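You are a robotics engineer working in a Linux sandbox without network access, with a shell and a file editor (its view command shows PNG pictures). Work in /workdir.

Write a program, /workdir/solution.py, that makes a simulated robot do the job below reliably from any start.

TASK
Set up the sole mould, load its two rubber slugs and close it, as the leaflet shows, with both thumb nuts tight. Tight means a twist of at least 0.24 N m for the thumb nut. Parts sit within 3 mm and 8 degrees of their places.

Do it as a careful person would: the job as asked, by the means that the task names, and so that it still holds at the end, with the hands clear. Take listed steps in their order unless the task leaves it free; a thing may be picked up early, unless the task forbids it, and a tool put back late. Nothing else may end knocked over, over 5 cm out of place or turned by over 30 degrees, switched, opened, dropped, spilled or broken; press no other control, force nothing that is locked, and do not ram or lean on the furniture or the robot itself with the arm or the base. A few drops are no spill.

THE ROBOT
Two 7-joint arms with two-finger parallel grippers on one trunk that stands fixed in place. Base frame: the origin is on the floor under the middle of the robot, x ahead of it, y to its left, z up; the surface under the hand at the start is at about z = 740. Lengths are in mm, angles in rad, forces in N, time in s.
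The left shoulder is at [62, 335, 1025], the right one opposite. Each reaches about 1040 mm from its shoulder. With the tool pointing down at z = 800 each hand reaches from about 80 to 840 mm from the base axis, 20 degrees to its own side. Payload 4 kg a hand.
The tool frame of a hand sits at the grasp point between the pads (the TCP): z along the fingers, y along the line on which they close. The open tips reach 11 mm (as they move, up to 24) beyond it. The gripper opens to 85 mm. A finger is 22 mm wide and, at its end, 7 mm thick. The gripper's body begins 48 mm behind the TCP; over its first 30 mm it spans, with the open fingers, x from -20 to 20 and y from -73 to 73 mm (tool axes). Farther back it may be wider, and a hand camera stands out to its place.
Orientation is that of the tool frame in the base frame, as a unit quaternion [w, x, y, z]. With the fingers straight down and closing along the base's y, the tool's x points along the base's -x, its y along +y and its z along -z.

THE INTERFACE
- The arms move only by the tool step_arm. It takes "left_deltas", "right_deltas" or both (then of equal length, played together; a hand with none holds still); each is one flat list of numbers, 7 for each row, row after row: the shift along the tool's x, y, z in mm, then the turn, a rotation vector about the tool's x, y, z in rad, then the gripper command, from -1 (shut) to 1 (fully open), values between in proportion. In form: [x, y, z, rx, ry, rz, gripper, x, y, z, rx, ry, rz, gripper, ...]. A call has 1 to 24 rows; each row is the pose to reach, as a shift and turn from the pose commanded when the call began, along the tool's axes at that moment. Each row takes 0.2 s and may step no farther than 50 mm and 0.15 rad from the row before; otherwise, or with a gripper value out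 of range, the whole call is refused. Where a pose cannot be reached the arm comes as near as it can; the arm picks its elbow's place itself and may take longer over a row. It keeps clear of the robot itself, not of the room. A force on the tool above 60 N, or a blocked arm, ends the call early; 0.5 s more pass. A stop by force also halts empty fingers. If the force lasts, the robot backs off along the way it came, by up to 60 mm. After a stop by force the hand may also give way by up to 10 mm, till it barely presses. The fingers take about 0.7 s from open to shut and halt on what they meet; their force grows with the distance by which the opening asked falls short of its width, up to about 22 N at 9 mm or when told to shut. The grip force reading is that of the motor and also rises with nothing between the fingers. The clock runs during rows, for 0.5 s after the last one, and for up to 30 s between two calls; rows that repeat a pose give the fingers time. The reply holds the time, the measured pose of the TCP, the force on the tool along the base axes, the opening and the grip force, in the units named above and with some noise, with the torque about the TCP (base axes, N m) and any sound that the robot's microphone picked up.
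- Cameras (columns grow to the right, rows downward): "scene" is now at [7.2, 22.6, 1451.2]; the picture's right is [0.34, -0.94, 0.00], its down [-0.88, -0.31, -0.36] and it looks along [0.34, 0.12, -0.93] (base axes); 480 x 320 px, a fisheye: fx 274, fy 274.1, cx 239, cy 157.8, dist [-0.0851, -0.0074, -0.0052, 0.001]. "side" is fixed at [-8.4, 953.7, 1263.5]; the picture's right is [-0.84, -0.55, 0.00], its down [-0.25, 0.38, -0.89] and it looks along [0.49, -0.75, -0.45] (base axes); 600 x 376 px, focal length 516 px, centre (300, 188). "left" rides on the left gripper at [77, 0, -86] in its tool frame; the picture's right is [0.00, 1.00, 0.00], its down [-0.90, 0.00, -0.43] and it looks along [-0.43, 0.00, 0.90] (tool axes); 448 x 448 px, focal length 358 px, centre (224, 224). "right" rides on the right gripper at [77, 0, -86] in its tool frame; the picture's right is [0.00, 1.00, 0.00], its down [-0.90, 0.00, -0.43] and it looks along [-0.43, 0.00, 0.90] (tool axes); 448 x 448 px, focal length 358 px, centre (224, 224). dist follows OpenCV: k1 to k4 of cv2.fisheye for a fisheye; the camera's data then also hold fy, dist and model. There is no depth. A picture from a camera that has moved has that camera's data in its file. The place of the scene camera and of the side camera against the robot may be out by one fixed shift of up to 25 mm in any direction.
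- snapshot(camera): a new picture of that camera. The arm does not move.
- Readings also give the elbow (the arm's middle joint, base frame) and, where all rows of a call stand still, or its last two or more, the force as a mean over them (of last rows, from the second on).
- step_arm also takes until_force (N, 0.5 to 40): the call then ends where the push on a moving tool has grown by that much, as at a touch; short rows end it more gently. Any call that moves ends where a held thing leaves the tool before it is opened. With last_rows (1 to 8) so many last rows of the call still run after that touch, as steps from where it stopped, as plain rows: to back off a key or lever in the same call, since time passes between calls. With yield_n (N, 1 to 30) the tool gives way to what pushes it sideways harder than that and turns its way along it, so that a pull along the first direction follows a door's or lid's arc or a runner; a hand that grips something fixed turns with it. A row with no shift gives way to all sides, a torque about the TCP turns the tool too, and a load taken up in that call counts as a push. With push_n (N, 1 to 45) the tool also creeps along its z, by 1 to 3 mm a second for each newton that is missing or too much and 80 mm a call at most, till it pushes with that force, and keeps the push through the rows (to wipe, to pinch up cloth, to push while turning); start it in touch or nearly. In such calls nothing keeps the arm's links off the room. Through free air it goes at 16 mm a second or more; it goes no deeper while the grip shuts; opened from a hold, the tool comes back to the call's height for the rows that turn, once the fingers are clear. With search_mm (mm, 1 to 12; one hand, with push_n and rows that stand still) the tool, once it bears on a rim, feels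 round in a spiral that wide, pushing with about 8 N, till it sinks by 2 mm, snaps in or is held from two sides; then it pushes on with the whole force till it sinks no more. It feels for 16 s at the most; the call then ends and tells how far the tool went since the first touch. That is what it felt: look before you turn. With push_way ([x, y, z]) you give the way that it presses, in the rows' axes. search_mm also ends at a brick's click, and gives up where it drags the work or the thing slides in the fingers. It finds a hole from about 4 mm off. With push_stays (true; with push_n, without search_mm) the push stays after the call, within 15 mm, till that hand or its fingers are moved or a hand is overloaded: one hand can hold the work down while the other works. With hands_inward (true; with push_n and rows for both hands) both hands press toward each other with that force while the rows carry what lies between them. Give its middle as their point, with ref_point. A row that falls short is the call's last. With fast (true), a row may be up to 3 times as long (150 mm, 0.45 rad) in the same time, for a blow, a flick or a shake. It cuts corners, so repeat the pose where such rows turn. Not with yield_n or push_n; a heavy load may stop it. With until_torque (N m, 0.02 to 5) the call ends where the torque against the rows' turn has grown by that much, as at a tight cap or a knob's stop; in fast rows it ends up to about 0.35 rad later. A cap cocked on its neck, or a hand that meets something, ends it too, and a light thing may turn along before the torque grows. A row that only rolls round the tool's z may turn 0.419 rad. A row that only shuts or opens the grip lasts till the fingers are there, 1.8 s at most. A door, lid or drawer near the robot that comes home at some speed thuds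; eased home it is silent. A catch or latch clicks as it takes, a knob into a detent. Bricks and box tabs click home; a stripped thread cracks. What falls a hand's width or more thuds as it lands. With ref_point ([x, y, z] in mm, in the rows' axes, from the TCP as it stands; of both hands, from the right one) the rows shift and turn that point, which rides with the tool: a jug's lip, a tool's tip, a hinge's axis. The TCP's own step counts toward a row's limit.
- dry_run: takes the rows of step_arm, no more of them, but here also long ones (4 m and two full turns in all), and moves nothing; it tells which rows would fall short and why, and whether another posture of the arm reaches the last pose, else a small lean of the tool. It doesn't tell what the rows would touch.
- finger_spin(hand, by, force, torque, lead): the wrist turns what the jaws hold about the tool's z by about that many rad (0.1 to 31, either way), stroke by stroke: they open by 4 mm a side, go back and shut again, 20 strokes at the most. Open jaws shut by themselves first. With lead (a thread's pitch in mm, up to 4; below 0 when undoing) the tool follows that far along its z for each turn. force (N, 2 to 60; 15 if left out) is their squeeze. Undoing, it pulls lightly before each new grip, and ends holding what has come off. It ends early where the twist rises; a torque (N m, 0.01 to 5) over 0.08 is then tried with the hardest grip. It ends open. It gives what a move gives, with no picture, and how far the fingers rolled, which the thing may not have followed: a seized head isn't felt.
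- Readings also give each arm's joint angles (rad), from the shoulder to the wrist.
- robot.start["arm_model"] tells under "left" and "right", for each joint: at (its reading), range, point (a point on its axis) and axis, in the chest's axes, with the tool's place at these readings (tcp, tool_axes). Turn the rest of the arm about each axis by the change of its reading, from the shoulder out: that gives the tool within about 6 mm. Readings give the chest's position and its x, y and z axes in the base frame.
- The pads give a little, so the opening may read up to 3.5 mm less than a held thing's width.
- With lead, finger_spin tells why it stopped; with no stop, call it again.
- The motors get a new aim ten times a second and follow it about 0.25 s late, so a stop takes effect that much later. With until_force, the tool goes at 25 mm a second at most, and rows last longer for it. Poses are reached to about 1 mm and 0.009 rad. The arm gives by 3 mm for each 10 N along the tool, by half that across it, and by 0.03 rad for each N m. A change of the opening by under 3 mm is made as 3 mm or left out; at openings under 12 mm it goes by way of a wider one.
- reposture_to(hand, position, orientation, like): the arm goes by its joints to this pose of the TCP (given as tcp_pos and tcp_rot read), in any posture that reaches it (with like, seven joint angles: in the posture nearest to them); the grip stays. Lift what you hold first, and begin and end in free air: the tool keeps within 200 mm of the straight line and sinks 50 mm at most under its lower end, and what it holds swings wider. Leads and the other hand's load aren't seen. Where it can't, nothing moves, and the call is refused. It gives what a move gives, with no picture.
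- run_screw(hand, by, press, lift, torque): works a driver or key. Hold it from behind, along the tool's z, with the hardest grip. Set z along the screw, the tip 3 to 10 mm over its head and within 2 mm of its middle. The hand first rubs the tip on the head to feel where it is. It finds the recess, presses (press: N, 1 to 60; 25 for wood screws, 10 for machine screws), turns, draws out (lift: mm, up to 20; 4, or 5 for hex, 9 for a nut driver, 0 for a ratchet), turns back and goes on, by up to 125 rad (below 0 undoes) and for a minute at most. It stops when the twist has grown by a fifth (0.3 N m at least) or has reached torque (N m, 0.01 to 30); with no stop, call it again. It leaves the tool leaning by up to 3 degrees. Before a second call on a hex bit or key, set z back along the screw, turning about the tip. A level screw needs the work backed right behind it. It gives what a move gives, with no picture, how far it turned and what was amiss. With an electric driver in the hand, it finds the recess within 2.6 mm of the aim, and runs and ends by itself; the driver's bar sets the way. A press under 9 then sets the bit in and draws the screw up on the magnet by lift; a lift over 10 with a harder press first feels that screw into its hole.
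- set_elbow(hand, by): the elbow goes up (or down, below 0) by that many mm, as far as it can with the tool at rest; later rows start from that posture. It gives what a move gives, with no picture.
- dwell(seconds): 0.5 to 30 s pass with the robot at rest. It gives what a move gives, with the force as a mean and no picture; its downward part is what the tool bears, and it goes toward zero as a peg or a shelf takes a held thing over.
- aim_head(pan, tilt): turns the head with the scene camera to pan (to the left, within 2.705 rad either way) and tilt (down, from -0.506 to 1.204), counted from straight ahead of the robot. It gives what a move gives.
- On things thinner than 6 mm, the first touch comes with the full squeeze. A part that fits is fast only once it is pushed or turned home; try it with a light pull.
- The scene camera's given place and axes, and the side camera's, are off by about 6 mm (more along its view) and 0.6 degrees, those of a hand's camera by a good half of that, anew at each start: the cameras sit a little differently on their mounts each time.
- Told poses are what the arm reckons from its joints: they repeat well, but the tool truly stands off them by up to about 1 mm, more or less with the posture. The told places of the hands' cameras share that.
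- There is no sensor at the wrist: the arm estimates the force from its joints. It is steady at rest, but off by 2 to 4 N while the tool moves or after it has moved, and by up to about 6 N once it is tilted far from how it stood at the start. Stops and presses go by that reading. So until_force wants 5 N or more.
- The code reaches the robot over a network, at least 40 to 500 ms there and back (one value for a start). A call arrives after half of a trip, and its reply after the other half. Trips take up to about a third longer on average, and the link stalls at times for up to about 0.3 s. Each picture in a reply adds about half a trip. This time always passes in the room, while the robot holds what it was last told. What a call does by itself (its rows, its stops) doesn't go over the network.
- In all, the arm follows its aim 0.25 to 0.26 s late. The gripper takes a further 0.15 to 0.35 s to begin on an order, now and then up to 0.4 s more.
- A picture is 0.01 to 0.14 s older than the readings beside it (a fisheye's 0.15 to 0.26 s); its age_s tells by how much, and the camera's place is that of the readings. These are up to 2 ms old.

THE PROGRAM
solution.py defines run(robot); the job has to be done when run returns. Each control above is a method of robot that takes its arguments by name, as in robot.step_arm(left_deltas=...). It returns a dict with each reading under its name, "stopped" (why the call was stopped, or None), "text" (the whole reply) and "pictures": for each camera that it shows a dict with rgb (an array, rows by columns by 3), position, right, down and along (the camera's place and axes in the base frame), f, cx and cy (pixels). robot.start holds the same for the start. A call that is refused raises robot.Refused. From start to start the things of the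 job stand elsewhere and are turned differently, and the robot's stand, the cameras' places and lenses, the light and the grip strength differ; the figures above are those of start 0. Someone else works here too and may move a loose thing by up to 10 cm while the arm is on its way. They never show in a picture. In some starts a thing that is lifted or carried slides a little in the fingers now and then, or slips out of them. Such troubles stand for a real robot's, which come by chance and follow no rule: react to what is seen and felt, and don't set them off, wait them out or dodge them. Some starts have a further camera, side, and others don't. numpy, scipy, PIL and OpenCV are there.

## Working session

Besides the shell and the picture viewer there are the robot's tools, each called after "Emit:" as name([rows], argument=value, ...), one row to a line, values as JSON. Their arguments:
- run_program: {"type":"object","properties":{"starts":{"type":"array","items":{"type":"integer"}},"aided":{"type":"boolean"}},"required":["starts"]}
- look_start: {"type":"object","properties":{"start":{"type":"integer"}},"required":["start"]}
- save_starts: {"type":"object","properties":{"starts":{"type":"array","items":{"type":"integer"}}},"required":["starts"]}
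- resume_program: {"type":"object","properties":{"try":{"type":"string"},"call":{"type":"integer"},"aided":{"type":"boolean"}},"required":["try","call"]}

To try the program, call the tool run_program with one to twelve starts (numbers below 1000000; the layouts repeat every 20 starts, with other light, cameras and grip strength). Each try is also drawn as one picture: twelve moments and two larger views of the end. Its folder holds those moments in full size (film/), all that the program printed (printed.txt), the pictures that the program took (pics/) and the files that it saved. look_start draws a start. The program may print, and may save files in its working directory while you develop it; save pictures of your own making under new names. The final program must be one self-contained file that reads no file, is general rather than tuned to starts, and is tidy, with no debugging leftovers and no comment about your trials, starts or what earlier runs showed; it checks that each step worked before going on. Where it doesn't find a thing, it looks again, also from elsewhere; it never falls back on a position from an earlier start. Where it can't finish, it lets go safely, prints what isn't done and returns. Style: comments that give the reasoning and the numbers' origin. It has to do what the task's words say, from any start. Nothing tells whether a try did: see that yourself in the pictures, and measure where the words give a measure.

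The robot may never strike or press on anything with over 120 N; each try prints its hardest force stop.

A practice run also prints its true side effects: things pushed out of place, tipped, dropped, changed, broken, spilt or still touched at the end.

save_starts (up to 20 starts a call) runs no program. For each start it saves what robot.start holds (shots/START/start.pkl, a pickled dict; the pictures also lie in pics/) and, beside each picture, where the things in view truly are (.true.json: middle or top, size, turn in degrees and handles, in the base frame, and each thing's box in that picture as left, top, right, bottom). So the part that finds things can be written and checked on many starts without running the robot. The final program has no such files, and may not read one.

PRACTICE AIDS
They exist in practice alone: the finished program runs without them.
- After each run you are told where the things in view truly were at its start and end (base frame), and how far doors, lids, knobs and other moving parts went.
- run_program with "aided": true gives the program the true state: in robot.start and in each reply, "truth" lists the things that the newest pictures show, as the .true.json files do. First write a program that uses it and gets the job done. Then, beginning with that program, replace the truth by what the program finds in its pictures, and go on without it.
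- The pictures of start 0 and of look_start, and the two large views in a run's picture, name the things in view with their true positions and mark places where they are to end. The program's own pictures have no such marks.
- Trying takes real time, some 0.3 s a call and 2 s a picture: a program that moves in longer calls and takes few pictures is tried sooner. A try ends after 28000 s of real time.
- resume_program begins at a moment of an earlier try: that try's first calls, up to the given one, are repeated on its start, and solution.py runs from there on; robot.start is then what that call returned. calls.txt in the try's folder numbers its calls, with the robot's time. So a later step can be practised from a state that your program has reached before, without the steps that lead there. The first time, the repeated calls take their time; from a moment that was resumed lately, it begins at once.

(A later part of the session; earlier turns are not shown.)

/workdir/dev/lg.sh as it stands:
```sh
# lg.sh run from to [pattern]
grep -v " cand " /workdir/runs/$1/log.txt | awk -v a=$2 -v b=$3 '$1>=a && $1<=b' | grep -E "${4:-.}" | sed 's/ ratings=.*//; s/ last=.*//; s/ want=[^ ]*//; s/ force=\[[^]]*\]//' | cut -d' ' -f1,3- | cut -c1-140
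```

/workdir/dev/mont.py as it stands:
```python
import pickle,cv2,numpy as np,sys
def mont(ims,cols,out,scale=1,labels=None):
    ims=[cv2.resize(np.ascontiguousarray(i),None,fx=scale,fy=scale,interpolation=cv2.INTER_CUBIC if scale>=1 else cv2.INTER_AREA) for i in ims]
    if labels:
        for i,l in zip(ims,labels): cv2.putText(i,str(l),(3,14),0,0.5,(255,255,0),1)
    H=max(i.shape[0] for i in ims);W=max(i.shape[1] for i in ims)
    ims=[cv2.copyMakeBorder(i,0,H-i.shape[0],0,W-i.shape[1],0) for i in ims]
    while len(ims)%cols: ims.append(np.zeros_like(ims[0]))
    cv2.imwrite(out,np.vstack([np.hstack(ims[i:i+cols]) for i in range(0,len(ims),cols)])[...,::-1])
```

```bash
cd /workdir; sh dev/lg.sh 023_start234 0 9999 "survey|plan|INJECT|rouble|seated|base|END|left" | head -90; cat runs/023_start234/printed.txt | head -30
```

```text
79 survey [590.5 120.7 764.0] 1 1 1 1 1 1 2 2 2 4 4 fix[0.86 0.9 0.8 0.83 0.88 1.0 0.94]
81 plan left size insert c3.5 p0 o16 seat[590.0 121.0]
83 plan left size insert c3.0 p0 o16 seat[590.0 121.0]
91 mould base s0.86 n=86 off=[-0.45 -0.23 -0.08 -0.05]
97 mould base s0.85 n=132 off=[-0.55 0.12 -0.28 -0.03]
97 seated size insert s0.91 tru[1.1 0.46 0.33]t0 off=[0.4 0.48 0.63] turn=[-0.13 0.1 -0.18]
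100 plan left heel plate c2.2 p0 o16 seat[590.0 166.0]
102 plan left heel plate c1.8 p0 o16 seat[590.0 166.0]
108 mould base s0.81 n=93 off=[-0.23 0.13 -0.39 0.03]
114 mould base s0.87 n=122 off=[-0.01 0.09 -0.12 -0.02]
114 seated heel plate s0.91 tru[0.18 0.43 -0.3]t0 off=[0.4 0.08 -0.17] turn=[0.15 0.26 -0.1]
122 plan right toe plate c2.6 p0 o16 seat[590.0 76.0]
124 plan right toe plate c2.3 p0 o16 seat[590.0 76.0]
133 mould base s0.76 n=98 off=[-0.46 -1.1 -0.19 0.01]
137 mould base s0.78 n=95 off=[-0.35 -1.3 -0.25 -0.02]
139 mould base s0.80 n=102 off=[-0.21 -1.1 -0.02 -0.02]
143 mould base s0.83 n=95 off=[-0.16 -1.0 0.06 0.01]
145 mould base s0.78 n=96 off=[-0.32 -1.1 0.01 0.01]
149 mould base s0.80 n=94 off=[-0.31 -1.1 -0.03 0.04]
151 mould base s0.79 n=91 off=[-0.43 -1.2 -0.11 0.05]
157 mould base s0.81 n=140 off=[-0.33 -0.91 -0.05 -0.01]
157 seated toe plate s0.89 tru[0.39 -0.26 -0.24]t0 off=[-0.01 0.24 -0.18] turn=[0.48 -0.07 0.06]
165 plan left core pin c2.4 p0 o16 seat[591.0 143.0]
167 plan left core pin c2.0 p0 o16 seat[591.0 143.0]
175 mould base s0.81 n=112 off=[-0.11 -0.37 -0.14 -0.04]
182 mould base s0.81 n=130 off=[-0.14 -0.51 -0.11 0.02]
182 seated core pin s0.80 tru[0 -0.02 0.38]t0 off=[0.26 -0.36 0.15] turn=[0.08 0.44 -0.02]
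186 plan right core pin c2.5 p0 o16 seat[595.0 56.0]
188 plan right core pin c2.2 p0 o16 seat[595.0 56.0]
194 mould base s0.85 n=113 off=[-0.32 -0.96 -0.1 0.02]
201 mould base s0.86 n=132 off=[-0.07 -1.0 -0.1 0.02]
201 seated core pin s0.86 tru[-0.14 0.17 0.32]t0 off=[-0.49 0.54 0.09] turn=[-0.12 0.73 -0.02]
206 plan right core pin c2.9 p0 o16 seat[590.0 100.0]
208 plan right core pin c2.7 p0 o16 seat[590.0 100.0]
213 INJECT what=core pin at=[592.5 66.3 874.6] k=12 of=17
216 TROUBLE text=the core pin left the fingers
222 base base s0.86 moved=[1.2 0.01]
222 mould base s0.80 n=245 off=[0.11 -1.1 -0.08 0.01]
222 seated core pin s0.46 tru[-0.21 -1.5 -9.9]t0 off=[-5.9 -2.8 -0.12] turn=[-0.85 -0.6 -0.01]
222 mould base s0.81 n=246 off=[0.13 -1.1 -0.08 0]
222 seated core pin s0.15 off=[2.9 -0.44 -0.16] turn=[-0.41 0.27 -0]
230 mould base s0.80 n=258 off=[0.11 -1.1 -0.08 0]
230 seated size insert s0.80 tru[0.14 -0.4 -0.43]t0 off=[-0.01 -0.14 -0.34] turn=[-0.48 0.62 0.28]
230 mould base s0.81 n=258 off=[0.13 -1.1 -0.08 0]
230 seated heel plate s0.84 tru[1.1 -0.66 -0.77]t0 off=[0.25 -0.08 -0.67] turn=[-0.13 0.29 -0.34]
230 mould base s0.80 n=258 off=[0.11 -1.1 -0.08 0]
230 seated toe plate s0.84 tru[-0.04 -0.38 -0.48]t0 off=[-0.12 0.36 -0.38] turn=[0.25 -0.39 0.24]
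230 mould base s0.81 n=246 off=[0.13 -1.1 -0.08 0]
230 seated core pin s0.69 tru[0.12 0.27 -0.36]t0 off=[-0.67 -0.52 -0.61] turn=[0.14 0.66 -0.01]
230 mould base s0.81 n=246 off=[0.13 -1.1 -0.08 0]
230 seated core pin s0.76 tru[-0.05 0.23 -0.12]t0 off=[-0.64 0.45 -0.37] turn=[0.23 0.58 -0]
238 plan left core pin c2.2 p0 o16 seat[590.0 100.0]
240 plan left core pin c1.8 p0 o16 seat[591.0 187.0]
246 mould base s0.78 n=133 off=[-0.22 -0.3 -0.13 -0.06]
252 mould base s0.83 n=130 off=[-0.03 -0.72 -0.04 -0.03]
252 seated core pin s0.75 tru[0.3 0.12 0.24]t0 off=[-0.11 0.72 -0.06] turn=[-0.52 0.75 0.03]
256 plan left core pin c3.1 p14 o16 seat[590.0 100.0]
272 plan left core pin c2.1 p0 o16 seat[590.0 100.0]
274 plan left core pin c1.8 p0 o16 seat[590.0 100.0]
286 base base s0.88 moved=[0.18 0.03]
286 mould base s0.84 n=290 off=[-0.01 0.07 -0.04 -0.05]
286 seated core pin s0.10 off=[-0.77 0.24 -0.44] turn=[-0.04 -0.9 0.05]
286 mould base s0.85 n=287 off=[-0.02 0.13 -0.04 -0.05]
286 seated size insert s0.89 tru[0.24 0.81 0.22]t0 off=[0.07 0.08 0.28] turn=[0.22 -0.36 0.05]
286 mould base s0.85 n=288 off=[-0.03 0.14 -0.05 -0.04]
286 seated heel plate s0.83 tru[0.29 0.43 0.2]t0 off=[0.45 0.18 0.26] turn=[-0.12 0.07 -0.69]
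286 mould base s0.85 n=286 off=[-0.03 0.14 -0.05 -0.04]
286 seated toe plate s0.82 tru[-0.18 1.0 0.22]t0 off=[-0.27 0.39 0.28] turn=[-0.03 -0.36 0.29]
286 mould base s0.85 n=288 off=[-0.03 0.14 -0.05 -0.04]
286 seated core pin s0.71 tru[0.54 0.38 0.31]t0 off=[0.5 0.05 0.02] turn=[1.2 0.54 0.04]
286 mould base s0.85 n=288 off=[-0.03 0.14 -0.05 -0.04]
286 seated core pin s0.78 tru[-0.27 1.4 0.62]t0 off=[-0.56 0.44 0.33] turn=[-0.34 0.91 0.04]
286 mould base s0.85 n=288 off=[-0.03 0.14 -0.05 -0.04]
286 seated core pin s0.74 tru[0.28 0.35 0.66]t0 off=[0.53 0.68 0.37] turn=[-0.4 -0.4 0.04]
291 plan left core pin c2.1 p0 o16 seat[590.0 100.0]
293 plan left core pin c1.7 p0 o16 seat[590.0 100.0]
300 mould base s0.81 n=124 off=[0.29 0.07 -0.1 0.08]
306 mould base s0.81 n=157 off=[-0.13 -0.02 0 0.12]
306 seated core pin s0.79 tru[0.26 1.1 0.36]t0 off=[-0.37 -0.09 0.02] turn=[0.46 -0.41 -0.12]
312 plan left slug c2.2 p0 o16 seat[591.0 164.0]
314 plan left slug c2.1 p0 o16 seat[591.0 164.0]
320 mould base s0.87 n=92 off=[-0.04 -0.03 -0.24 0.08]
326 mould base s0.86 n=143 off=[-0.19 0.19 -0.11 0.11]
326 seated slug s0.66 tru[0.56 0.36 0.25]t0 off=[0.07 -0.71 0.37] turn=[0.84 0.64 -0.1]
329 plan left slug c3.2 p14 o16 seat[590.0 77.0]
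331 plan left slug c3.0 p14 o16 seat[590.0 77.0]
339 mould base s0.80 n=124 off=[-0.12 0.14 0.05 0.08]
345 mould base s0.83 n=151 off=[0.29 -0.02 0.03 0.07]
345 seated slug s0.68 tru[0.92 0.41 0.41]t0 off=[-0.2 0.17 0.39] turn=[0.6 0.07 -0.07]
349 plan right guide pin c2.1 p0 o16 seat[550.0 47.0]
the core pin left the fingers; trying again
the core pin is not where it was; trying again
the fingers did not get round the core pin; trying again
a core pin has left its place
the core pin is not where it was; trying again
Not done: the core pin and the parts after it are not fitted.
```

```bash
cd /workdir; sh dev/lg.sh 023_start234 213 9999 "INJECT|TROUBLE|seated core|^[0-9]* base|END|measure core|plan|grasp core" | awk '$1>216 && ($1<292 || $1>400)' | head -70; cat runs/023_start234/printed.txt | head -30; ls runs/023_start234
```

```text
222 seated core pin s0.46 tru[-0.21 -1.5 -9.9]t0 off=[-5.9 -2.8 -0.12] turn=[-0.85 -0.6 -0.01]
222 seated core pin s0.15 off=[2.9 -0.44 -0.16] turn=[-0.41 0.27 -0]
230 measure core pin s0.82 [588.1 105.7 786.3] t0 tru[0.09 -0.35 0.34]t0 joint=0.82 moved=[0.1 -0.11 -0]
230 seated core pin s0.69 tru[0.12 0.27 -0.36]t0 off=[-0.67 -0.52 -0.61] turn=[0.14 0.66 -0.01]
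230 seated core pin s0.76 tru[-0.05 0.23 -0.12]t0 off=[-0.64 0.45 -0.37] turn=[0.23 0.58 -0]
238 plan left core pin c2.2 p0 o16 seat[590.0 100.0]
240 measure core pin s0.67 [588.1 106.3 786.4] t0 tru[0.12 0.25 0.36]t0 joint=0.67 moved=[0.03 0.6 0.01]
240 plan left core pin c1.8 p0 o16 seat[591.0 187.0]
243 grasp core pin s1.00 tru[0.12 0.25 0.36]t0 short=0.66 width=9.6
252 seated core pin s0.75 tru[0.3 0.12 0.24]t0 off=[-0.11 0.72 -0.06] turn=[-0.52 0.75 0.03]
256 plan left core pin c3.1 p14 o16 seat[590.0 100.0]
258 measure core pin s0.44 [708.4 60.0 752.4] t0 tru[0.42 0.95 0.36]t0 joint=0.75 moved=[-0.2 0.1 0]
258 TROUBLE text=the core pin is not where it was
269 measure core pin s0.74 [596.3 56.2 776.4] t0 tru[0.3 1.2 0.35]t0 joint=0.78 moved=[0.12 -0.33 -0]
272 plan left core pin c2.1 p0 o16 seat[590.0 100.0]
274 measure core pin s0.76 [595.6 55.9 776.4] t0 tru[-0.38 0.92 0.37]t0 joint=0.78 moved=[-0.68 -0.24 0.01]
274 plan left core pin c1.8 p0 o16 seat[590.0 100.0]
276 grasp core pin s1.00 tru[-0.38 0.92 0.37]t0 short=3.5 width=26.4
279 TROUBLE text=the fingers did not get round the core pin
286 seated core pin s0.10 off=[-0.77 0.24 -0.44] turn=[-0.04 -0.9 0.05]
286 seated core pin s0.71 tru[0.54 0.38 0.31]t0 off=[0.5 0.05 0.02] turn=[1.2 0.54 0.04]
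286 seated core pin s0.78 tru[-0.27 1.4 0.62]t0 off=[-0.56 0.44 0.33] turn=[-0.34 0.91 0.04]
286 seated core pin s0.74 tru[0.28 0.35 0.66]t0 off=[0.53 0.68 0.37] turn=[-0.4 -0.4 0.04]
291 plan left core pin c2.1 p0 o16 seat[590.0 100.0]
407 plan right guide pin c3.9 p26 o16 seat[631.0 195.0]
409 plan right guide pin c3.5 p26 o16 seat[631.0 195.0]
431 plan left silver half c2.0 p0 o16 seat[618.0 121.0]
433 plan left silver half c1.7 p0 o16 seat[618.0 121.0]
450 plan left red half c2.7 p0 o16 seat[563.0 121.0]
452 plan left red half c2.4 p0 o16 seat[563.0 121.0]
474 seated core pin s0.77 tru[0.59 0.41 0.77]t0 off=[0.38 0.6 0.48] turn=[0.52 0.35 0.02]
474 seated core pin s0.10 off=[-0.44 1.5 -0.9] turn=[-0.48 -0.18 0]
478 seated core pin s0.08 off=[1.5 1.5 0.01] turn=[0.5 1.1 -0.08]
478 seated core pin s0.65 tru[0.04 0.77 0.77]t0 off=[0.04 1.0 0.48] turn=[-0.65 0.29 -0.03]
478 seated core pin s0.76 tru[0.47 1.0 0.69]t0 off=[-0.2 0.6 0.4] turn=[0.47 0.37 -0.03]
482 measure core pin s0.13 [593.7 58.1 783.7] t19 joint=0.14 moved=[-1.7 2.3 7.3]
482 TROUBLE text=the core pin is not where it was
486 seated core pin s0.11 off=[0.51 4.2 -0.96] turn=[-0.61 0.06 -0.03]
494 measure core pin s0.77 [590.6 99.7 777.3] t1 tru[0.63 0.67 1.3]t0 joint=0.77 moved=[0.43 -0.52 0.98]
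494 seated core pin s0.76 tru[0.41 0.64 0.77]t0 off=[0.34 0.32 0.44] turn=[0.78 0.43 -0.02]
494 seated core pin s0.68 tru[-0.12 0.9 0.85]t0 off=[0.08 0.73 0.52] turn=[-0.18 0.05 -0.02]
494 seated core pin s0.71 tru[0.61 1.4 0.91]t0 off=[-0.37 0.58 0.58] turn=[0.9 0.73 -0.02]
496 plan left core pin c11.8 p0 o10 RELAY[444.0 64.0]
498 measure core pin s0.71 [590.8 99.5 776.6] t3 tru[0.79 0.54 0.63]t0 joint=0.71 moved=[0.16 -0.12 -0.7]
498 plan left core pin c11.9 p0 o10 RELAY[408.0 100.0]
501 grasp core pin s1.00 tru[0.79 0.54 0.63]t0 short=0.33 width=10.0
513 plan left core pin c9.9 p0 o16 RELAY[408.0 100.0]
515 measure core pin s0.87 [408.5 100.6 752.4] t0 tru[0.48 0.6 0.35]t0 joint=0.87 moved=[0.8 0.56 -0.76]
515 plan left core pin c9.9 p0 o16 RELAY[426.0 82.0]
518 grasp core pin s1.00 tru[0.48 0.6 0.35]t0 short=0.3 width=10.0
529 plan left core pin c9.7 p0 o16 RELAY[426.0 82.0]
531 measure core pin s0.87 [425.8 82.0 752.3] t0 tru[-0.19 0.96 0.35]t0 joint=0.87 moved=[-0.06 -0.05 -0.06]
531 plan left core pin c9.7 p0 o16 RELAY[426.0 82.0]
534 grasp core pin s1.00 tru[-0.19 0.96 0.35]t0 short=0.5 width=10.0
545 plan left core pin c9.7 p0 o16 RELAY[426.0 82.0]
547 measure core pin s0.87 [426.2 81.8 752.4] t0 tru[0.17 0.83 0.35]t0 joint=0.87 moved=[0.32 -0.11 -0.09]
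547 plan left core pin c9.8 p0 o16 RELAY[408.0 82.0]
550 grasp core pin s1.00 tru[0.17 0.83 0.35]t0 short=0.16 width=10.0
561 plan left core pin c9.8 p0 o16 RELAY[408.0 82.0]
563 measure core pin s0.84 [408.5 81.6 752.4] t0 tru[0.5 0.58 0.36]t0 joint=0.84 moved=[-0.08 -0.25 -0.04]
563 plan left core pin c9.8 p0 o16 RELAY[408.0 100.0]
566 grasp core pin s1.00 tru[0.5 0.58 0.36]t0 short=0.66 width=9.6
577 plan left core pin c9.9 p0 o16 RELAY[408.0 100.0]
579 measure core pin s0.83 [408.5 99.9 752.4] t0 tru[0.49 0.87 0.35]t0 joint=0.83 moved=[0.31 -0.29 -0.01]
579 plan left core pin c9.8 p0 o16 RELAY[426.0 82.0]
582 grasp core pin s1.00 tru[0.49 0.87 0.35]t0 short=0.94 width=10.0
593 plan left core pin c9.7 p0 o16 RELAY[426.0 64.0]
596 measure core pin s0.85 [425.8 81.9 752.4] t0 tru[0.79 0.88 0.36]t0 joint=0.85 moved=[-0.2 -0.21 -0]
596 plan left core pin c9.9 p0 o16 RELAY[408.0 64.0]
599 grasp core pin s1.00 tru[0.79 0.88 0.36]t0 short=0.47 width=10.0
the core pin left the fingers; trying again
the core pin is not where it was; trying again
the fingers did not get round the core pin; trying again
a core pin has left its place
the core pin is not where it was; trying again
Not done: the core pin and the parts after it are not fitted.
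calls.txt
film
film.png
log.txt
notes.pkl
pics
printed.txt
replies.pkl
solution.py
```

```bash
cd /workdir; cat dev/show.py; cat dev/lib.py; python3 dev/show.py 023_start234 258 -c
```

```text
exec(open('/workdir/dev/lib.py').read())
# show.py run call[:tag] ... [-r radius] : pictures of notes with the fitted thing drawn in
a=sys.argv[1:];R=0;S=448;C=4
for k in('-r','-s','-c'):
    if k in a: i=a.index(k);v=float(a[i+1]);del a[i:i+2];R,S,C={'-r':(v,S,C),'-s':(R,int(v),C),'-c':(R,S,int(v))}[k]
ims=[];lab=[]
for x in a:
    if '_' in x: N=notes(x);continue
    c,_,tag=x.partition(':')
    for n in N:
        if n.call==int(c) and n.ids and (n.tag==tag or not tag and n.tag!='mould'):
            for v in n.views():
                v.clear();it=[(n.thing.shape,n.thing.pose)]
                ims.append(crop(v,it,n.thing.place,R,S) if R else cv2.resize(overlay(v,it),(S,S)));lab.append(f'{n.call} {n.tag}')
mont(ims,min(C,len(ims)),'/workdir/dev/o.png',labels=lab)
import glob,pickle,time,sys
sys.path.insert(0,'/workdir/dev')
for f in sorted(glob.glob('/workdir/src/*.py')): exec(compile(open(f).read(),f,'exec'))
from mont import mont
def note(*a,**k): pass
np.set_printoptions(suppress=True,linewidth=200,precision=2)
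NOMINAL=pose((77,0,-86),spin([-20,-19.96,88.38]))
class FakeHand:
    def __init__(s,side): s.side=side;s.told_camera=s.camera=NOMINAL;s.gains=np.ones(3,np.float32);s.width=85
def quatpose(p,q): return pose(p,Rotation.from_quat(np.roll(q,-1)).as_matrix())
def survey(n):
    S=pickle.load(open(glob.glob(f'/workdir/runs/00[67]_start{n}/shots.pkl')[0],'rb'))
    H={k:FakeHand(k) for k in('left','right')};V=[];T={}
    for k in H: H[k].gains=colour_gains([x[1]['rgb'] for x in S if x[0]==k])
    for x in S:
        H[x[0]].pose=quatpose(x[2],x[3]);V.append(View(x[1],H[x[0]]))
        for t in x[5] or []: T[(t['name'],tuple(t['centre']))]=t
    return H,V,list(T.values())
def overlay(view,items,s=1,gamma=0.8):
    im=cv2.resize((255*(view.image/255.)**gamma).astype(np.uint8),None,fx=s,fy=s,interpolation=cv2.INTER_CUBIC)
    for shape,T in items:
        seen,d,miss,P,_=view.match(unhidden(shape,T,view),T[None]);uv=view.pixels(P)[0][0]
        for p,k,dd in zip(uv,seen[0],d[0]):
            if k: cv2.circle(im,tuple(np.round((p+.5)*s-.5).astype(int)),0 if s<2 else 1,(255,0,255) if dd>1.2 else (0,255,255),-1)
    return im
def crop(view,items,centre,r,out=300,gamma=0.8):
    c=apply(inv(view.pose),centre);uv=view.pixels(c[None])[0][0];rp=r*view.f/c[2];s=out/(2*rp)
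    A=np.array([[s,0,out/2-s*uv[0]],[0,s,out/2-s*uv[1]]]);im=cv2.warpAffine((255*(view.image/255.)**gamma).astype(np.uint8),A,(out,out),flags=cv2.INTER_CUBIC)
    for shape,T in items:
        seen,d,miss,P,_=view.match(unhidden(shape,T,view),T[None]);q=view.pixels(P)[0][0]*s+A[:,2]
        for p,k,dd in zip(q,seen[0],d[0]):
            if k: cv2.circle(im,tuple(np.round(p).astype(int)),1,(255,0,255) if dd>1.2 else (0,255,255),-1)
    return im
def survey2(n,run='01[01]'):
    S=pickle.load(open(glob.glob(f'/workdir/runs/{run}_start{n}/shots.pkl')[0],'rb'))
    H={k:FakeHand(k) for k in('left','right')};V=[];T={}
    for k in H: H[k].gains=colour_gains([x[2]['rgb'] for x in S if x[1]==k and x[0]=='survey'])
    for x in S:
        H[x[1]].pose=x[3];H[x[1]].width=x[4];V.append(View(x[2],H[x[1]]));V[-1].tag=x[0]
        for t in x[5] or []: T[(t['name'],tuple(t['centre']))]=t
    return H,V,list(T.values())
NM={'core pin':CORE_PIN,'guide pin':GUIDE_PIN,'heel tread plate':HEEL,'toe tread plate':TOE,'size insert':INSERT,'rubber slug':SLUG,'red cavity half':RED,'silver cavity half':SILVER,'mould lid':LID,'clamp collar':COLLAR,'thumb nut':NUT}
BYNAME={s.name:s for s in (*PARTS,BASE,MAT,LEAFLET,CORE_RACK,GUIDE_RACK,LID_REST)}
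STARTS=[20,21,22,23,25,26,27,28,29,31,32,35,36,38]
def cal(n,fresh=False):
    import os
    H,V,T=survey2(n);sc=Scene();f=f'/workdir/dev/cal{n}.pkl'
    if os.path.exists(f) and not fresh:
        F,M,sc.rim=pickle.load(open(f,'rb'));sc.fixtures=[Thing(BYNAME[a],b,c) for a,b,c in F]
        for k in H: H[k].camera=M[k]
    else:
        for h in H.values(): sight_pads(h,[v for v in V if v.tag=='survey' and v.hand is h])
        sc.find_fixtures(list(H.values()),[v for v in V if v.tag=='survey']);sc.first=[h.camera for h in H.values()]
        W=[v for v in V if v.tag in('survey','calib')];sc.draw(W,[sc.fixtures[-1]]);sc.sight=calibrate(list(H.values()),W,sc.fixtures[:3])
        for t in sc.fixtures[3:]:
            if t.shape is not LID_REST: t.pose,*r=refine(t.shape,best_views(W,t,8),t.pose,FLAT,scale=2.5);t.score=score(*r)
        pickle.dump(([(t.shape.name,t.pose,t.score) for t in sc.fixtures],{k:h.camera for k,h in H.items()},sc.rim),open(f,'wb'))
    for v in V: v.clear()
    return H,V,T,sc
def scene(n):
    sc=Scene();F,M,sc.rim=pickle.load(open(f'/workdir/dev/cal{n}.pkl','rb'));sc.fixtures=[Thing(BYNAME[a],b,c) for a,b,c in F]
    sc.loose=[Thing(BYNAME[a],b,c) for a,b,c in pickle.load(open(f'/workdir/dev/loose{n}.pkl','rb'))];return sc
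class FR:
    def __init__(s,n=0): s.start={'chest position':[0,0,1025],'pictures':{k:dict(right=[0,1,0],down=[.9,0,.43],along=[.43,0,-.9],position=[323,y,1086]) for k,y in(('left',400),('right',-200))}};[s.start.update({f'{k}_tcp_pos':p,f'{k}_tcp_rot':[0,0,1,0],f'{k}_gripper_width':85,f'{k}_contact_force':[0,0,0],f'{k}_elbow':[0,0,0],f'{k}_joint angles':[0]*7}) for k,p in(('left',[400,400,1000]),('right',[400,-200,1000]))]
def desc(p):
    pit=angle_between(-p.grip.tool[:3,2],UP)
    return f"{p.hand.side[0]}{'' if p.seat else '*'}{p.cost:.0f}"+(f"p{pit:.0f}" if pit>1 else '')+(f"o{p.opening-p.grip.width:.0f}" if p.opening-p.grip.width<15 else '')
class Note: pass
def notes(run):
    f=open(glob.glob(f'/workdir/runs/{run}/notes.pkl')[0],'rb');raw={};N=[];cache={};import os;rc=f'/workdir/dev/recal_{run}.pkl';rc=pickle.load(open(rc,'rb')) if os.path.exists(rc) else None
    def view(i):
        if i not in cache:
            _,_,side,png,told,fo,c,tool,w,mount,gains=raw[i];h=FakeHand(side);h.pose=tool;h.width=w;h.camera=mount if told is None else inv(tool)@told@mount;h.gains=gains
            if rc: h.camera=rc[0][side]
            cache[i]=View(dict(rgb=cv2.imdecode(png,1),f=fo,cx=c[0]+.5,cy=c[1]+.5),h)
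        return cache[i]
    un=lambda t:Thing(BYNAME[t[0]],t[1],t[2])
    while True:
        try: r=pickle.load(f)
        except Exception: break
        if r[0]=='view': raw[r[1]]=r;continue
        n=Note();n.text=r[1];n.call=int(r[1].split()[0]);n.tag=r[1].split()[2];n.thing=r[2] and un(r[2]);n.ids=r[3];n.views=lambda ids=r[3]:[view(i) for i in ids]
        n.scene=Scene();n.scene.fixtures,n.scene.fitted,n.scene.loose=[[un(t) for t in l] for l in r[4]];[setattr(t,'pose',p) for t,p in zip(n.scene.fixtures,rc[1] if rc else [])];n.scene.fitted=dict(enumerate(n.scene.fitted));n.scene.rim=r[5];n.cal=r[6];n.truth=r[7];N.append(n)
    return N
def replies(run):
    f=open(glob.glob(f'/workdir/runs/{run}/replies.pkl')[0],'rb');R=[]
    while True:
        try: R.append(pickle.load(f))
        except Exception: return R
def rviews(run,upto=10**9,frm=0):
    """all snapshots of a run: (hands, views); view.call is the call's number"""
    H={k:FakeHand(k) for k in('left','right')};V=[]
    for i,(name,kw,o) in enumerate(replies(run)):
        if i>upto: break
        for k,h in H.items():
            if f'{k}_tcp_pos' in o: h.pose=quatpose(o[f'{k}_tcp_pos'],o[f'{k}_tcp_rot']);h.width=float(o[f'{k}_gripper_width'])
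        if name=='snapshot' and i>=frm:
            k=kw['camera'];p=dict(o['pictures'][k]);p['rgb']=cv2.imdecode(p['rgb'],1);v=View(p,H[k]);v.call=i;v.truth=o.get('truth');V.append(v)
    return H,VTraceback (most recent call last):
  File "/workdir/dev/show.py", line 5, in <module>
    if k in a: i=a.index(k);v=float(a[i+1]);del a[i:i+2];R,S,C={'-r':(v,S,C),'-s':(R,int(v),C),'-c':(R,S,int(v))}[k]
                                    ~^^^^^
IndexError: list index out of range
```

```bash
cd /workdir; cat src/c_vision.py
```

```text
# ----------------------------------------------------------------------------
# Matching models to hand-camera pictures
# ----------------------------------------------------------------------------
TABLE = 740.0

# A material's colour is a stretch in the plane of log(red / green) and
# log(blue / green), after the table's green has been brought to TABLE_GREEN:
# its two ends, its width, and the range of its green level. Metals run from
# pale in a highlight to deep in the shade.
TABLE_GREEN = (-0.24, -0.205, 140)
COLOURS = {
    "stripe": ((0.7, -0.08), (1.0, -0.1), 0.12, (15, 200)),
    "red": ((0.7, -0.2), (1.3, -0.3), 0.15, (8, 200)),
    "blue": ((-0.35, 0.45), (-0.7, 0.9), 0.15, (10, 220)),
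    "brass": ((0.08, -0.5), (0.24, -1.2), 0.10, (20, 400)),
    "copper": ((0.27, -0.33), (0.65, -0.85), 0.07, (25, 400)),
    "wood": ((0.15, -0.24), (0.20, -0.36), 0.05, (40, 240)),
    "rubber": ((0.09, -0.09), (0.17, -0.18), 0.04, (50, 240)),
    "silver": ((-0.07, -0.01), (0.0, 0.01), 0.035, (70, 400)),
    "black": ((-0.1, -0.04), (0.0, 0.03), 0.03, (15, 125)),
    "steel": ((-0.12, -0.08), (0.0, 0.03), 0.05, (30, 400)),
    "streak": ((-0.13, -0.10), (0.02, 0.02), 0.04, (45, 400)),
    "table": ((-0.27, -0.25), (-0.18, -0.15), 0.05, (40, 240)),
}
RANDOM = np.random.default_rng(0)
BINS = 8  # edges are sorted by direction, 22.5 degrees to a bin


def tip(width):
    """How far the fingertips stand beyond the TCP: each swings on a 57 mm link."""
    return 24.3 - 57 + np.sqrt(57 ** 2 - ((width - 12) / 2) ** 2)


def finger_solids(width):
    """Pads, their backs and the links, in tool axes, measured in pictures of the hand."""
    y, z = width / 2, tip(width)
    solids = []
    for side in (-1, 1):
        links = [(y, z - 37.5), (y + 16, z - 37.5), (y + 33, z - 44), (68, -90), (6, -80)]
        solids += [block((-11, 11), (side * y, side * (y + 7.5)), (z - 37.5, z)),
                   block((-7.5, 7.5), (side * (y + 7.5), side * (y + 14)), (z - 37.5, z - 6)),
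                   Solid([(x, side * b, c) for b, c in links for x in ((-15, 15) if c > z - 40 else (-20, 20))])]
    return solids


def pad_edges(width):
    """The clearest lines of the two pads, as rows of edges in tool axes."""
    z0, z1, rows = tip(width) - 37.5, tip(width), []
    lines = [((11, 1.4, z0 + 3), (11, 1.4, z1 - 2)), ((11, 6.55, z0 + 3), (11, 6.55, z1 - 2)),
             ((11, 2.4, z0), (11, 5.6, z0)), ((-6, 0, z1), (6, 0, z1)), ((-8, 0, z0), (8, 0, z0)),
             ((-11, 0, z0 + 3), (-11, 0, z1 - 5))]
    for (one, other), side in itertools.product(lines, (-1, 1)):
        points = (np.linspace(one, other, 8) + (0, width / 2, 0)) * (1, side, 1)
        rows += [np.r_[point, unit(points[-1] - points[0]), -UP, -UP, 0] for point in points]
    return np.array(rows)


def colour_gains(images):
    """Gains that bring the table, the one large green thing in view, to its standard colour."""
    pixels = np.vstack([image[::4, ::4].reshape(-1, 3) for image in images]).astype(float) + 1
    red, green, blue = pixels[(pixels[:, 1] > 1.1 * pixels[:, [0, 2]].max(1)) & (pixels[:, 1] > 50)].T
    standard = np.exp([TABLE_GREEN[0], 0, TABLE_GREEN[1]]) * TABLE_GREEN[2]
    return standard / np.median(green) / (np.median(red / green), 1, np.median(blue / green))


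class View:
    """One picture of a hand camera. Its hand holds the camera's pose in tool axes and its colour gains."""

    def __init__(self, picture, hand):
        self.picture = picture
        self.hand, self.tool, self.width = hand, hand.pose.copy(), hand.width
        self.image, self.f = np.asarray(picture["rgb"]), picture["f"]
        self.centre = np.array([picture["cx"], picture["cy"]]) - 0.5
        self.limit = np.array(self.image.shape[1::-1]) - 1
        self.colours = {}
        self.find_edges()
        self.clear()

    @property
    def pose(self):
        return self.tool @ self.hand.camera

    def find_edges(self):
        """Thin colour edges to a fraction of a pixel and, by direction, the nearest one to each pixel."""
        image = cv2.GaussianBlur(self.image.astype(np.float32), (0, 0), 0.7)
        gx, gy = cv2.Scharr(image, -1, 1, 0) / 32, cv2.Scharr(image, -1, 0, 1) / 32
        xx, yy, xy = dot(gx, gx), dot(gy, gy), 2 * dot(gx, gy)
        strength = np.sqrt((xx + yy + np.hypot(xx - yy, xy)) / 2)
        a, b = cv2.GaussianBlur(xx - yy, (0, 0), 1), cv2.GaussianBlur(xy, (0, 0), 1)
        steady, angle = np.sqrt(np.hypot(a, b)), np.arctan2(b, a) / 2
        v, u = np.indices(strength.shape, np.float32)
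        nx, ny = np.cos(angle), np.sin(angle)
        far_back, back, ahead, far_ahead = [cv2.remap(strength, u + s * nx, v + s * ny, cv2.INTER_LINEAR)
                                            for s in (-2.5, -1, 1, 2.5)]
        # The median is the grain. The rim of a soft shadow is a ramp, not a ridge.
        floor = 1.8 * np.median(steady) + 0.012 * image.mean(2)
        on = (strength > back) & (strength >= ahead) & (steady > floor)
        on &= strength - np.minimum(far_back, far_ahead) > 0.7 * floor
        _, labels, stats, _ = cv2.connectedComponentsWithStats(on.astype(np.uint8))
        on &= stats[labels, cv2.CC_STAT_AREA] >= 4
        s = (ahead - back) / (2 * np.maximum(2 * strength - back - ahead, 1e-6))
        exact = np.dstack([u + s * nx, v + s * ny])
        self.nearest = np.full((BINS, *on.shape, 2), 127, np.int8)  # the way there, in 1/8 px
        for i in range(BINS):
            chosen = on & (np.cos(2 * (angle - i * np.pi / BINS)) > np.cos(2 * np.pi / BINS))
            if chosen.any():
                _, labels = cv2.distanceTransformWithLabels((~chosen).astype(np.uint8), cv2.DIST_L2, 5,
                                                            labelType=cv2.DIST_LABEL_PIXEL)
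                way = exact[chosen][labels - 1] - np.dstack([u, v])
                self.nearest[i] = np.clip(np.round(8 * way), -127, 127)

    def colour(self, name):
        """How well each pixel fits a material, from 0 to 1."""
        if name not in self.colours:
            one, other, width, (dark, bright) = COLOURS[name]
            image = cv2.GaussianBlur(self.image.astype(np.float32), (0, 0), 1.2) * self.hand.gains
            logs = np.log(image + 6)
            off, stretch = logs[..., ::2] - logs[..., 1:2] - one, np.subtract(other, one)
            off -= np.clip(off @ stretch / (stretch @ stretch), 0, 1)[..., None] * stretch
            fits = np.exp(-dot(off, off) / (2 * width ** 2)) * (image[..., 1] > dark) * (image[..., 1] < bright)
            if name in ("silver", "steel", "streak"):  # where these shine, they go beyond the camera's range
                fits[(self.image.max(2) > 248) & (self.image.min(2) > 200)] = 1
            if name == "streak":
                # A guide pin is as grey as the base and the mats, but stands out from them.
                # A median over thrice its width leaves only the ground that it lies on.
                off = logs - np.log(cv2.medianBlur(self.image, 51) * self.hand.gains + 6)
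                shine = off.mean(2)
                fits *= np.clip(np.maximum(shine, 0) / 0.25 + norm(off - shine[..., None]) / 0.07 - 0.4, 0, 1)
            self.colours[name] = fits.astype(np.float16)
        return self.colours[name]

    def clear(self):
        """Forget all that was drawn into the view but the fingers."""
        self.depth = np.full(self.image.shape[:2], 5000, np.float32)
        self.draw(finger_solids(self.width), self.tool, 1.0)

    def draw(self, solids, T, grow=0.0):
        """Enter solids in the depth map, which tells what is hidden behind them."""
        M = inv(T) @ self.pose
        for solid in solids:
            corners = apply(inv(M), solid.corners)
            pixels = corners[:, :2] / np.maximum(corners[:, 2:], 1) * self.f + self.centre
            u0, v0 = np.clip(pixels.min(0) - 4, 0, self.limit).astype(int)
            u1, v1 = np.clip(pixels.max(0) + 4, 0, self.limit).astype(int)
            if u0 < u1 and v0 < v1 and corners[:, 2].max() > 1:
                v, u = np.mgrid[v0:v1 + 1:2, u0:u1 + 1:2] + 0.5
                rays = np.dstack([(np.dstack([u, v]) - self.centre) / self.f, np.ones(u.shape)])
                enter, leave = solid.span(M[:3, 3], rays @ M[:3, :3].T, grow)
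                hits = np.where((enter < leave) & (enter > 0), enter, 5000).repeat(2, 0).repeat(2, 1)
                window = self.depth[v0:v1 + 1, u0:u1 + 1]
                np.minimum(window, hits[:window.shape[0], :window.shape[1]], out=window)

    def pixels(self, points):
        """For points in the camera's axes: place in the picture, nearest pixel, and whether in sight."""
        exact = points[..., :2] / np.maximum(points[..., 2:], 1) * self.f + self.centre
        whole = np.clip(np.rint(exact), 0, self.limit).astype(int)
        u, v = whole[..., 0], whole[..., 1]
        seen = (u > 2) & (v > 2) & (u < self.limit[0] - 2) & (v < self.limit[1] - 2) & (points[..., 2] > 30)
        return exact, whole, seen & (self.depth[v, u] > points[..., 2] - 3)

    def sees(self, points):
        return self.pixels(apply(inv(self.pose), points))[2]

    def match(self, edges, poses):
        """Compare model edges with the picture's, for many poses at once.

        For each pose and edge: whether it is in sight, the distance to the
        nearest edge of the same direction and the part of it across the edge
        (pixels), the point, and how the edge moves in the picture as that
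        point moves (camera axes).
        """
        M = inv(self.pose) @ poses
        turned = M[:, :3, :3].transpose(0, 2, 1)
        points, ways = edges[:, :3] @ turned + M[:, None, :3, 3], edges[:, 3:6] @ turned
        eye = -(turned @ M[:, :3, 3:])[..., 0]
        facing = ((eye @ edges[:, 6:9].T > dot(edges[:, :3], edges[:, 6:9]))
                  | (eye @ edges[:, 9:12].T > dot(edges[:, :3], edges[:, 9:12])))
        across = np.cross(points, ways)
        barrel = edges[:, 12] > 0
        if barrel.any():
            # The line of sight grazes a barrel a little short of its widest.
            radius, aside, way = edges[barrel, 12:], across[:, barrel], ways[:, barrel]
            near = np.minimum(radius / np.maximum(norm(aside), 1e-6)[..., None], 1)
            points[:, barrel] += radius * (unit(aside) * np.sqrt(1 - near ** 2) + np.cross(unit(aside), way) * near)
            across[:, barrel] = np.cross(points[:, barrel], way)
            facing[:, barrel] = near[..., 0] < 0.3
        across /= np.maximum(norm(across[..., :2]), 1e-6)[..., None]
        exact, whole, seen = self.pixels(points)
        bins = np.rint(np.arctan2(across[..., 1], across[..., 0]) * BINS / np.pi).astype(int) % BINS
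        way = self.nearest[bins, whole[..., 1], whole[..., 0]] / 8 + whole - exact
        miss = dot(way, across[..., :2])
        distance = np.sqrt(miss ** 2 + 0.3 * np.maximum(dot(way, way) - miss ** 2 - 0.5, 0))
        return facing & seen, distance, miss, points, across * self.f / np.maximum(points[..., 2:], 1)

    def tint(self, shape, skin, poses):
        """Summed colour fit and count of the skin points that face upwards and are in sight.

        Metal sides mirror the green table, so only upper faces show a part's own colour.
        """
        M = inv(self.pose) @ poses
        turned = M[:, :3, :3].transpose(0, 2, 1)
        points = skin[:, :3] @ turned + M[:, None, :3, 3]
        _, whole, seen = self.pixels(points)
        seen &= (poses[:, 2, :3] @ skin[:, 3:].T > 0.7) & (dot(skin[:, 3:] @ turned, unit(points)) < -0.3)
        return (self.colour(shape.colour)[whole[..., 1], whole[..., 0]] * seen).sum(1, dtype=float), seen.sum(1)


def unhidden(shape, T, view):
    """The edges that the thing does not hide from this view by itself."""
    edges = shape.edges
    ways = apply(inv(T), view.pose[:3, 3]) - edges[:, :3]
    free = np.ones(len(edges), bool)
    for solid in shape.solids:
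        enter, leave = solid.span(edges[:, :3], unit(ways), -0.6)
        free &= (enter > leave) | (leave < 3) | ((edges[:, 12] > 0) & (enter < 0))
    return edges[free]


def agreement(distance, scale):
    return 1 / (1 + (distance / scale) ** 2) ** 2


def pull(view, edges, poses, scale):
    """One view's share of a least-squares step.

    Returns weights, misses, and their slopes against a move of the thing
    (base axes, about its middle) and against a move of the camera (its axes).
    """
    seen, distance, miss, points, slope = view.match(edges, poses)
    # Neighbouring edge points share their errors: a view counts as some 40 readings.
    weight = seen * agreement(distance, scale) / scale ** 2 * 40 / np.maximum(seen.sum(1, keepdims=True), 40)
    middle = apply(inv(view.pose), poses[:, None, :3, 3])
    to_base = view.pose[:3, :3].T
    moved = np.concatenate([slope @ to_base, np.radians(np.cross(points - middle, slope)) @ to_base], -1)
    return weight, miss, moved, points, slope


def stepped(poses, steps):
    out = poses.copy()
    out[:, :3, 3] += steps[:, :3]
    out[:, :3, :3] = spin(steps[:, 3:]) @ poses[:, :3, :3]
    return out


def offsets(poses, others):
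    return np.hstack([poses[:, :3, 3] - others[:, :3, 3],
                      rotvec(poses[:, :3, :3] @ others[:, :3, :3].transpose(0, 2, 1))])


def stiffness(give, axes=np.eye(3)):
    """The weight of what is known beforehand: give is its spread in x, y, z and about them."""
    frame = np.kron(np.eye(2), axes)
    return frame @ np.diag(1 / np.square(give, dtype=float)) @ frame.T


def fit(views, edges, poses, known, scales, anchors=None):
    """Draw poses onto the pictures' edges, reaching less far (in pixels) at each step."""
    anchors = poses if anchors is None else anchors
    for scale in scales:
        lhs, rhs = known, offsets(anchors, poses) @ known
        for view, some in zip(views, edges):
            weight, miss, moved, _, _ = pull(view, some, poses, scale)
            weighted = (moved * weight[..., None]).transpose(0, 2, 1)
            lhs, rhs = lhs + weighted @ moved, rhs + (weighted @ miss[..., None])[..., 0]
        poses = stepped(poses, np.linalg.solve(lhs, rhs[..., None])[..., 0])
    return poses


def rate(shape, views, edges, skin, poses, scale):
    """Share of a thing's edges that the pictures show, and share of its skin with the right colour."""
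    hits = count = tinted = area = 0
    for view, some in zip(views, edges):
        seen, distance = view.match(some, poses)[:2]
        hits, count = hits + (seen * agreement(distance, scale)).sum(1), count + seen.sum(1)
        a, b = view.tint(shape, skin, poses)
        tinted, area = tinted + a, area + b
    return hits / np.maximum(count, 0.2 * len(edges[0]) + 1), tinted / np.maximum(area, 1)


def thinned(rows, n):
    return rows[RANDOM.permutation(len(rows))[:n]]


def scatter(T, n, spread, axes=np.eye(3)):
    """T itself and n - 1 random poses round it."""
    steps = (RANDOM.normal(size=(n, 6)) * spread) @ np.kron(np.eye(2), axes).T
    steps[0] = 0
    return stepped(np.repeat(T[None], n, axis=0), steps)


def best_of(shape, views, seeds, known, anchors=None, scale=1.8):
    """Let many guesses settle on a sample of the edges, and keep the best."""
    up = seeds[0, 2, :3]
    edges = [thinned(shape.edges[np.maximum(shape.edges[:, 6:9] @ up, shape.edges[:, 9:12] @ up) > -0.8], 130)]
    edges, skin = edges * len(views), thinned(shape.skin[shape.skin[:, 3:] @ up > 0.3], 80)
    poses = fit(views, edges, seeds, known, (8, 6, 4, 3, 2, 2), anchors)
    outline, tint = rate(shape, views, edges, skin, poses, scale)
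    return poses[np.argmax(outline * (0.3 + tint))]


def refine(shape, views, T, known, anchor=None, scale=1.8):
    """The exact pose near T, with the ratings of its outline and its colour."""
    edges = [unhidden(shape, T, view) for view in views]
    poses = fit(views, edges, T[None], known, np.array([1.7, 1.1, 0.8, 0.6, 0.6]) * scale,
                None if anchor is None else anchor[None])
    outline, tint = rate(shape, views, edges, shape.skin, poses, scale)
    return poses[0], outline[0], tint[0]
```

```bash
cd /workdir; python3 dev/show.py 023_start234 258 269 -r 45 -s 330 -c 5
```

```text
(no output)
```

View /workdir/dev/o.png

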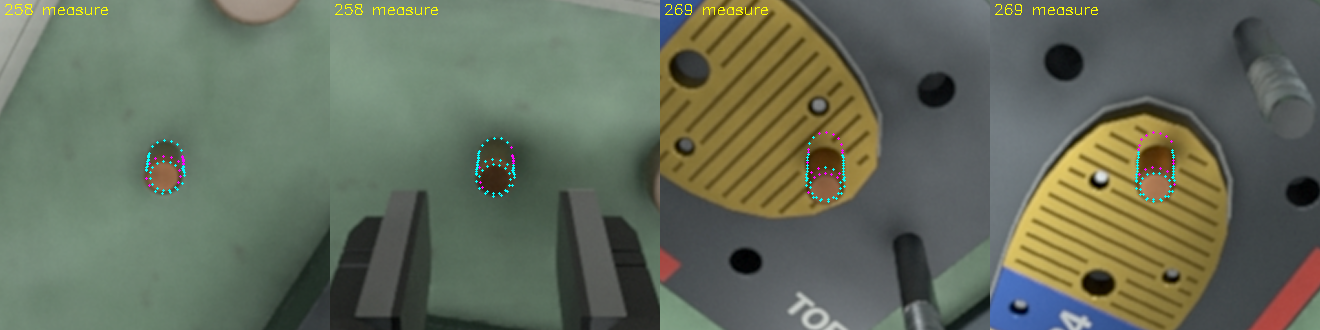

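```bash
cd /workdir; sh dev/lg.sh 023_start225 0 9999 "INJECT|TROUBLE|spin|^[0-9]* nut|END|seated (thumb|clamp|mould)" | tail -48; cat runs/023_start225/printed.txt | head -30
```

```text
147 INJECT what=core pin at=[540.3 -25.7 816.5] k=2 of=10
150 TROUBLE text=the core pin left the fingers
335 TROUBLE text=the guide pin left the fingers
434 TROUBLE text=the guide pin left the fingers
481 INJECT what=silver half at=[398.7 327.2 860.5] k=4 of=15
484 TROUBLE text=the silver half left the fingers
531 INJECT what=red half at=[300.5 284.8 816.3] k=5 of=30
534 TROUBLE text=the red half left the fingers
586 INJECT what=lid at=[461.3 198.6 888.4] k=8 of=15
589 TROUBLE text=the lid left the fingers
682 INJECT what=thumb nut at=[406.4 -422.4 808.0] k=2 of=17
685 TROUBLE text=the thumb nut left the fingers
713 seated thumb nut s0.91 off=[0.03 -0.06 -0.05] turn=[0.06 0.47 0.02]
737 seated thumb nut s0.92 off=[-0.44 0.55 0.33] turn=[-0.13 0.07 0.09]
741 spin rolled=15.0 strokes=6 stopped= sunk=2.1 xy=[-0.03 -0.12]
748 spin rolled=15.0 strokes=6 stopped= sunk=2.0 xy=[0.7 -0.02]
755 spin rolled=15.0 strokes=6 stopped= sunk=2.1 xy=[0.97 0.18]
762 spin rolled=14.0 strokes=5 stopped= sunk=3.6 xy=[0.3 -0.22]
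770 spin rolled=9.2 strokes=5 stopped=o the torque asked for sunk=1.4 xy=[0.07 0.08]
777 spin rolled=6.8 strokes=7 stopped=lip, at about 0.31 N m sunk=1.6 xy=[0 1.3]
783 spin rolled=6.8 strokes=8 stopped= sunk=-0.7 xy=[0.87 0.98]
790 spin rolled=0.3 strokes=2 stopped=o the torque asked for sunk=-1.0 xy=[-0.5 -0.22]
796 spin rolled=2.5 strokes=4 stopped=o the torque asked for sunk=-1.3 xy=[0.37 -0.52]
802 spin rolled=5.6 strokes=5 stopped=o the torque asked for sunk=-0.3 xy=[0.2 -0.02]
808 spin rolled=4.9 strokes=4 stopped=o the torque asked for sunk=-1.0 xy=[0.07 0.08]
815 spin rolled=5.1 strokes=7 stopped= sunk=-0.5 xy=[0.9 -0.92]
821 spin rolled=12.7 strokes=7 stopped= sunk=-1.2 xy=[0.97 -0.82]
832 spin rolled=7.9 strokes=8 stopped=o the torque asked for sunk=-1.8 xy=[0.6 0.68]
839 spin rolled=6.6 strokes=6 stopped=o the torque asked for sunk=-0.9 xy=[0.77 0.58]
847 spin rolled=2.1 strokes=5 stopped=o the torque asked for sunk=0 xy=[0.2 0.08]
853 spin rolled=3.6 strokes=4 stopped=o the torque asked for sunk=-0.9 xy=[-0.63 0.28]
859 spin rolled=0.04 strokes=2 stopped=o the torque asked for sunk=0.2 xy=[0 0.08]
865 spin rolled=3.4 strokes=4 stopped=o the torque asked for sunk=-0.7 xy=[-0.13 0.68]
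871 spin rolled=3.2 strokes=7 stopped=o the torque asked for sunk=0.5 xy=[0 -0.32]
878 spin rolled=5.3 strokes=9 stopped= sunk=-1.0 xy=[0.37 5.3]
889 spin rolled=4.5 strokes=5 stopped=o the torque asked for sunk=-0.9 xy=[0.8 0.28]
900 spin rolled=6.7 strokes=10 stopped=o the torque asked for sunk=0 xy=[-0.03 0.08]
906 spin rolled=9.7 strokes=9 stopped= sunk=-0.8 xy=[0.5 -0.02]
911 END real=4228.5 cpu=106.1
the core pin left the fingers; trying again
the guide pin left the fingers; trying again
the guide pin left the fingers; trying again
the silver half left the fingers; trying again
the red half left the fingers; trying again
the lid left the fingers; trying again
the thumb nut left the fingers; trying again
Not done: the thumb nuts are not tight.
```

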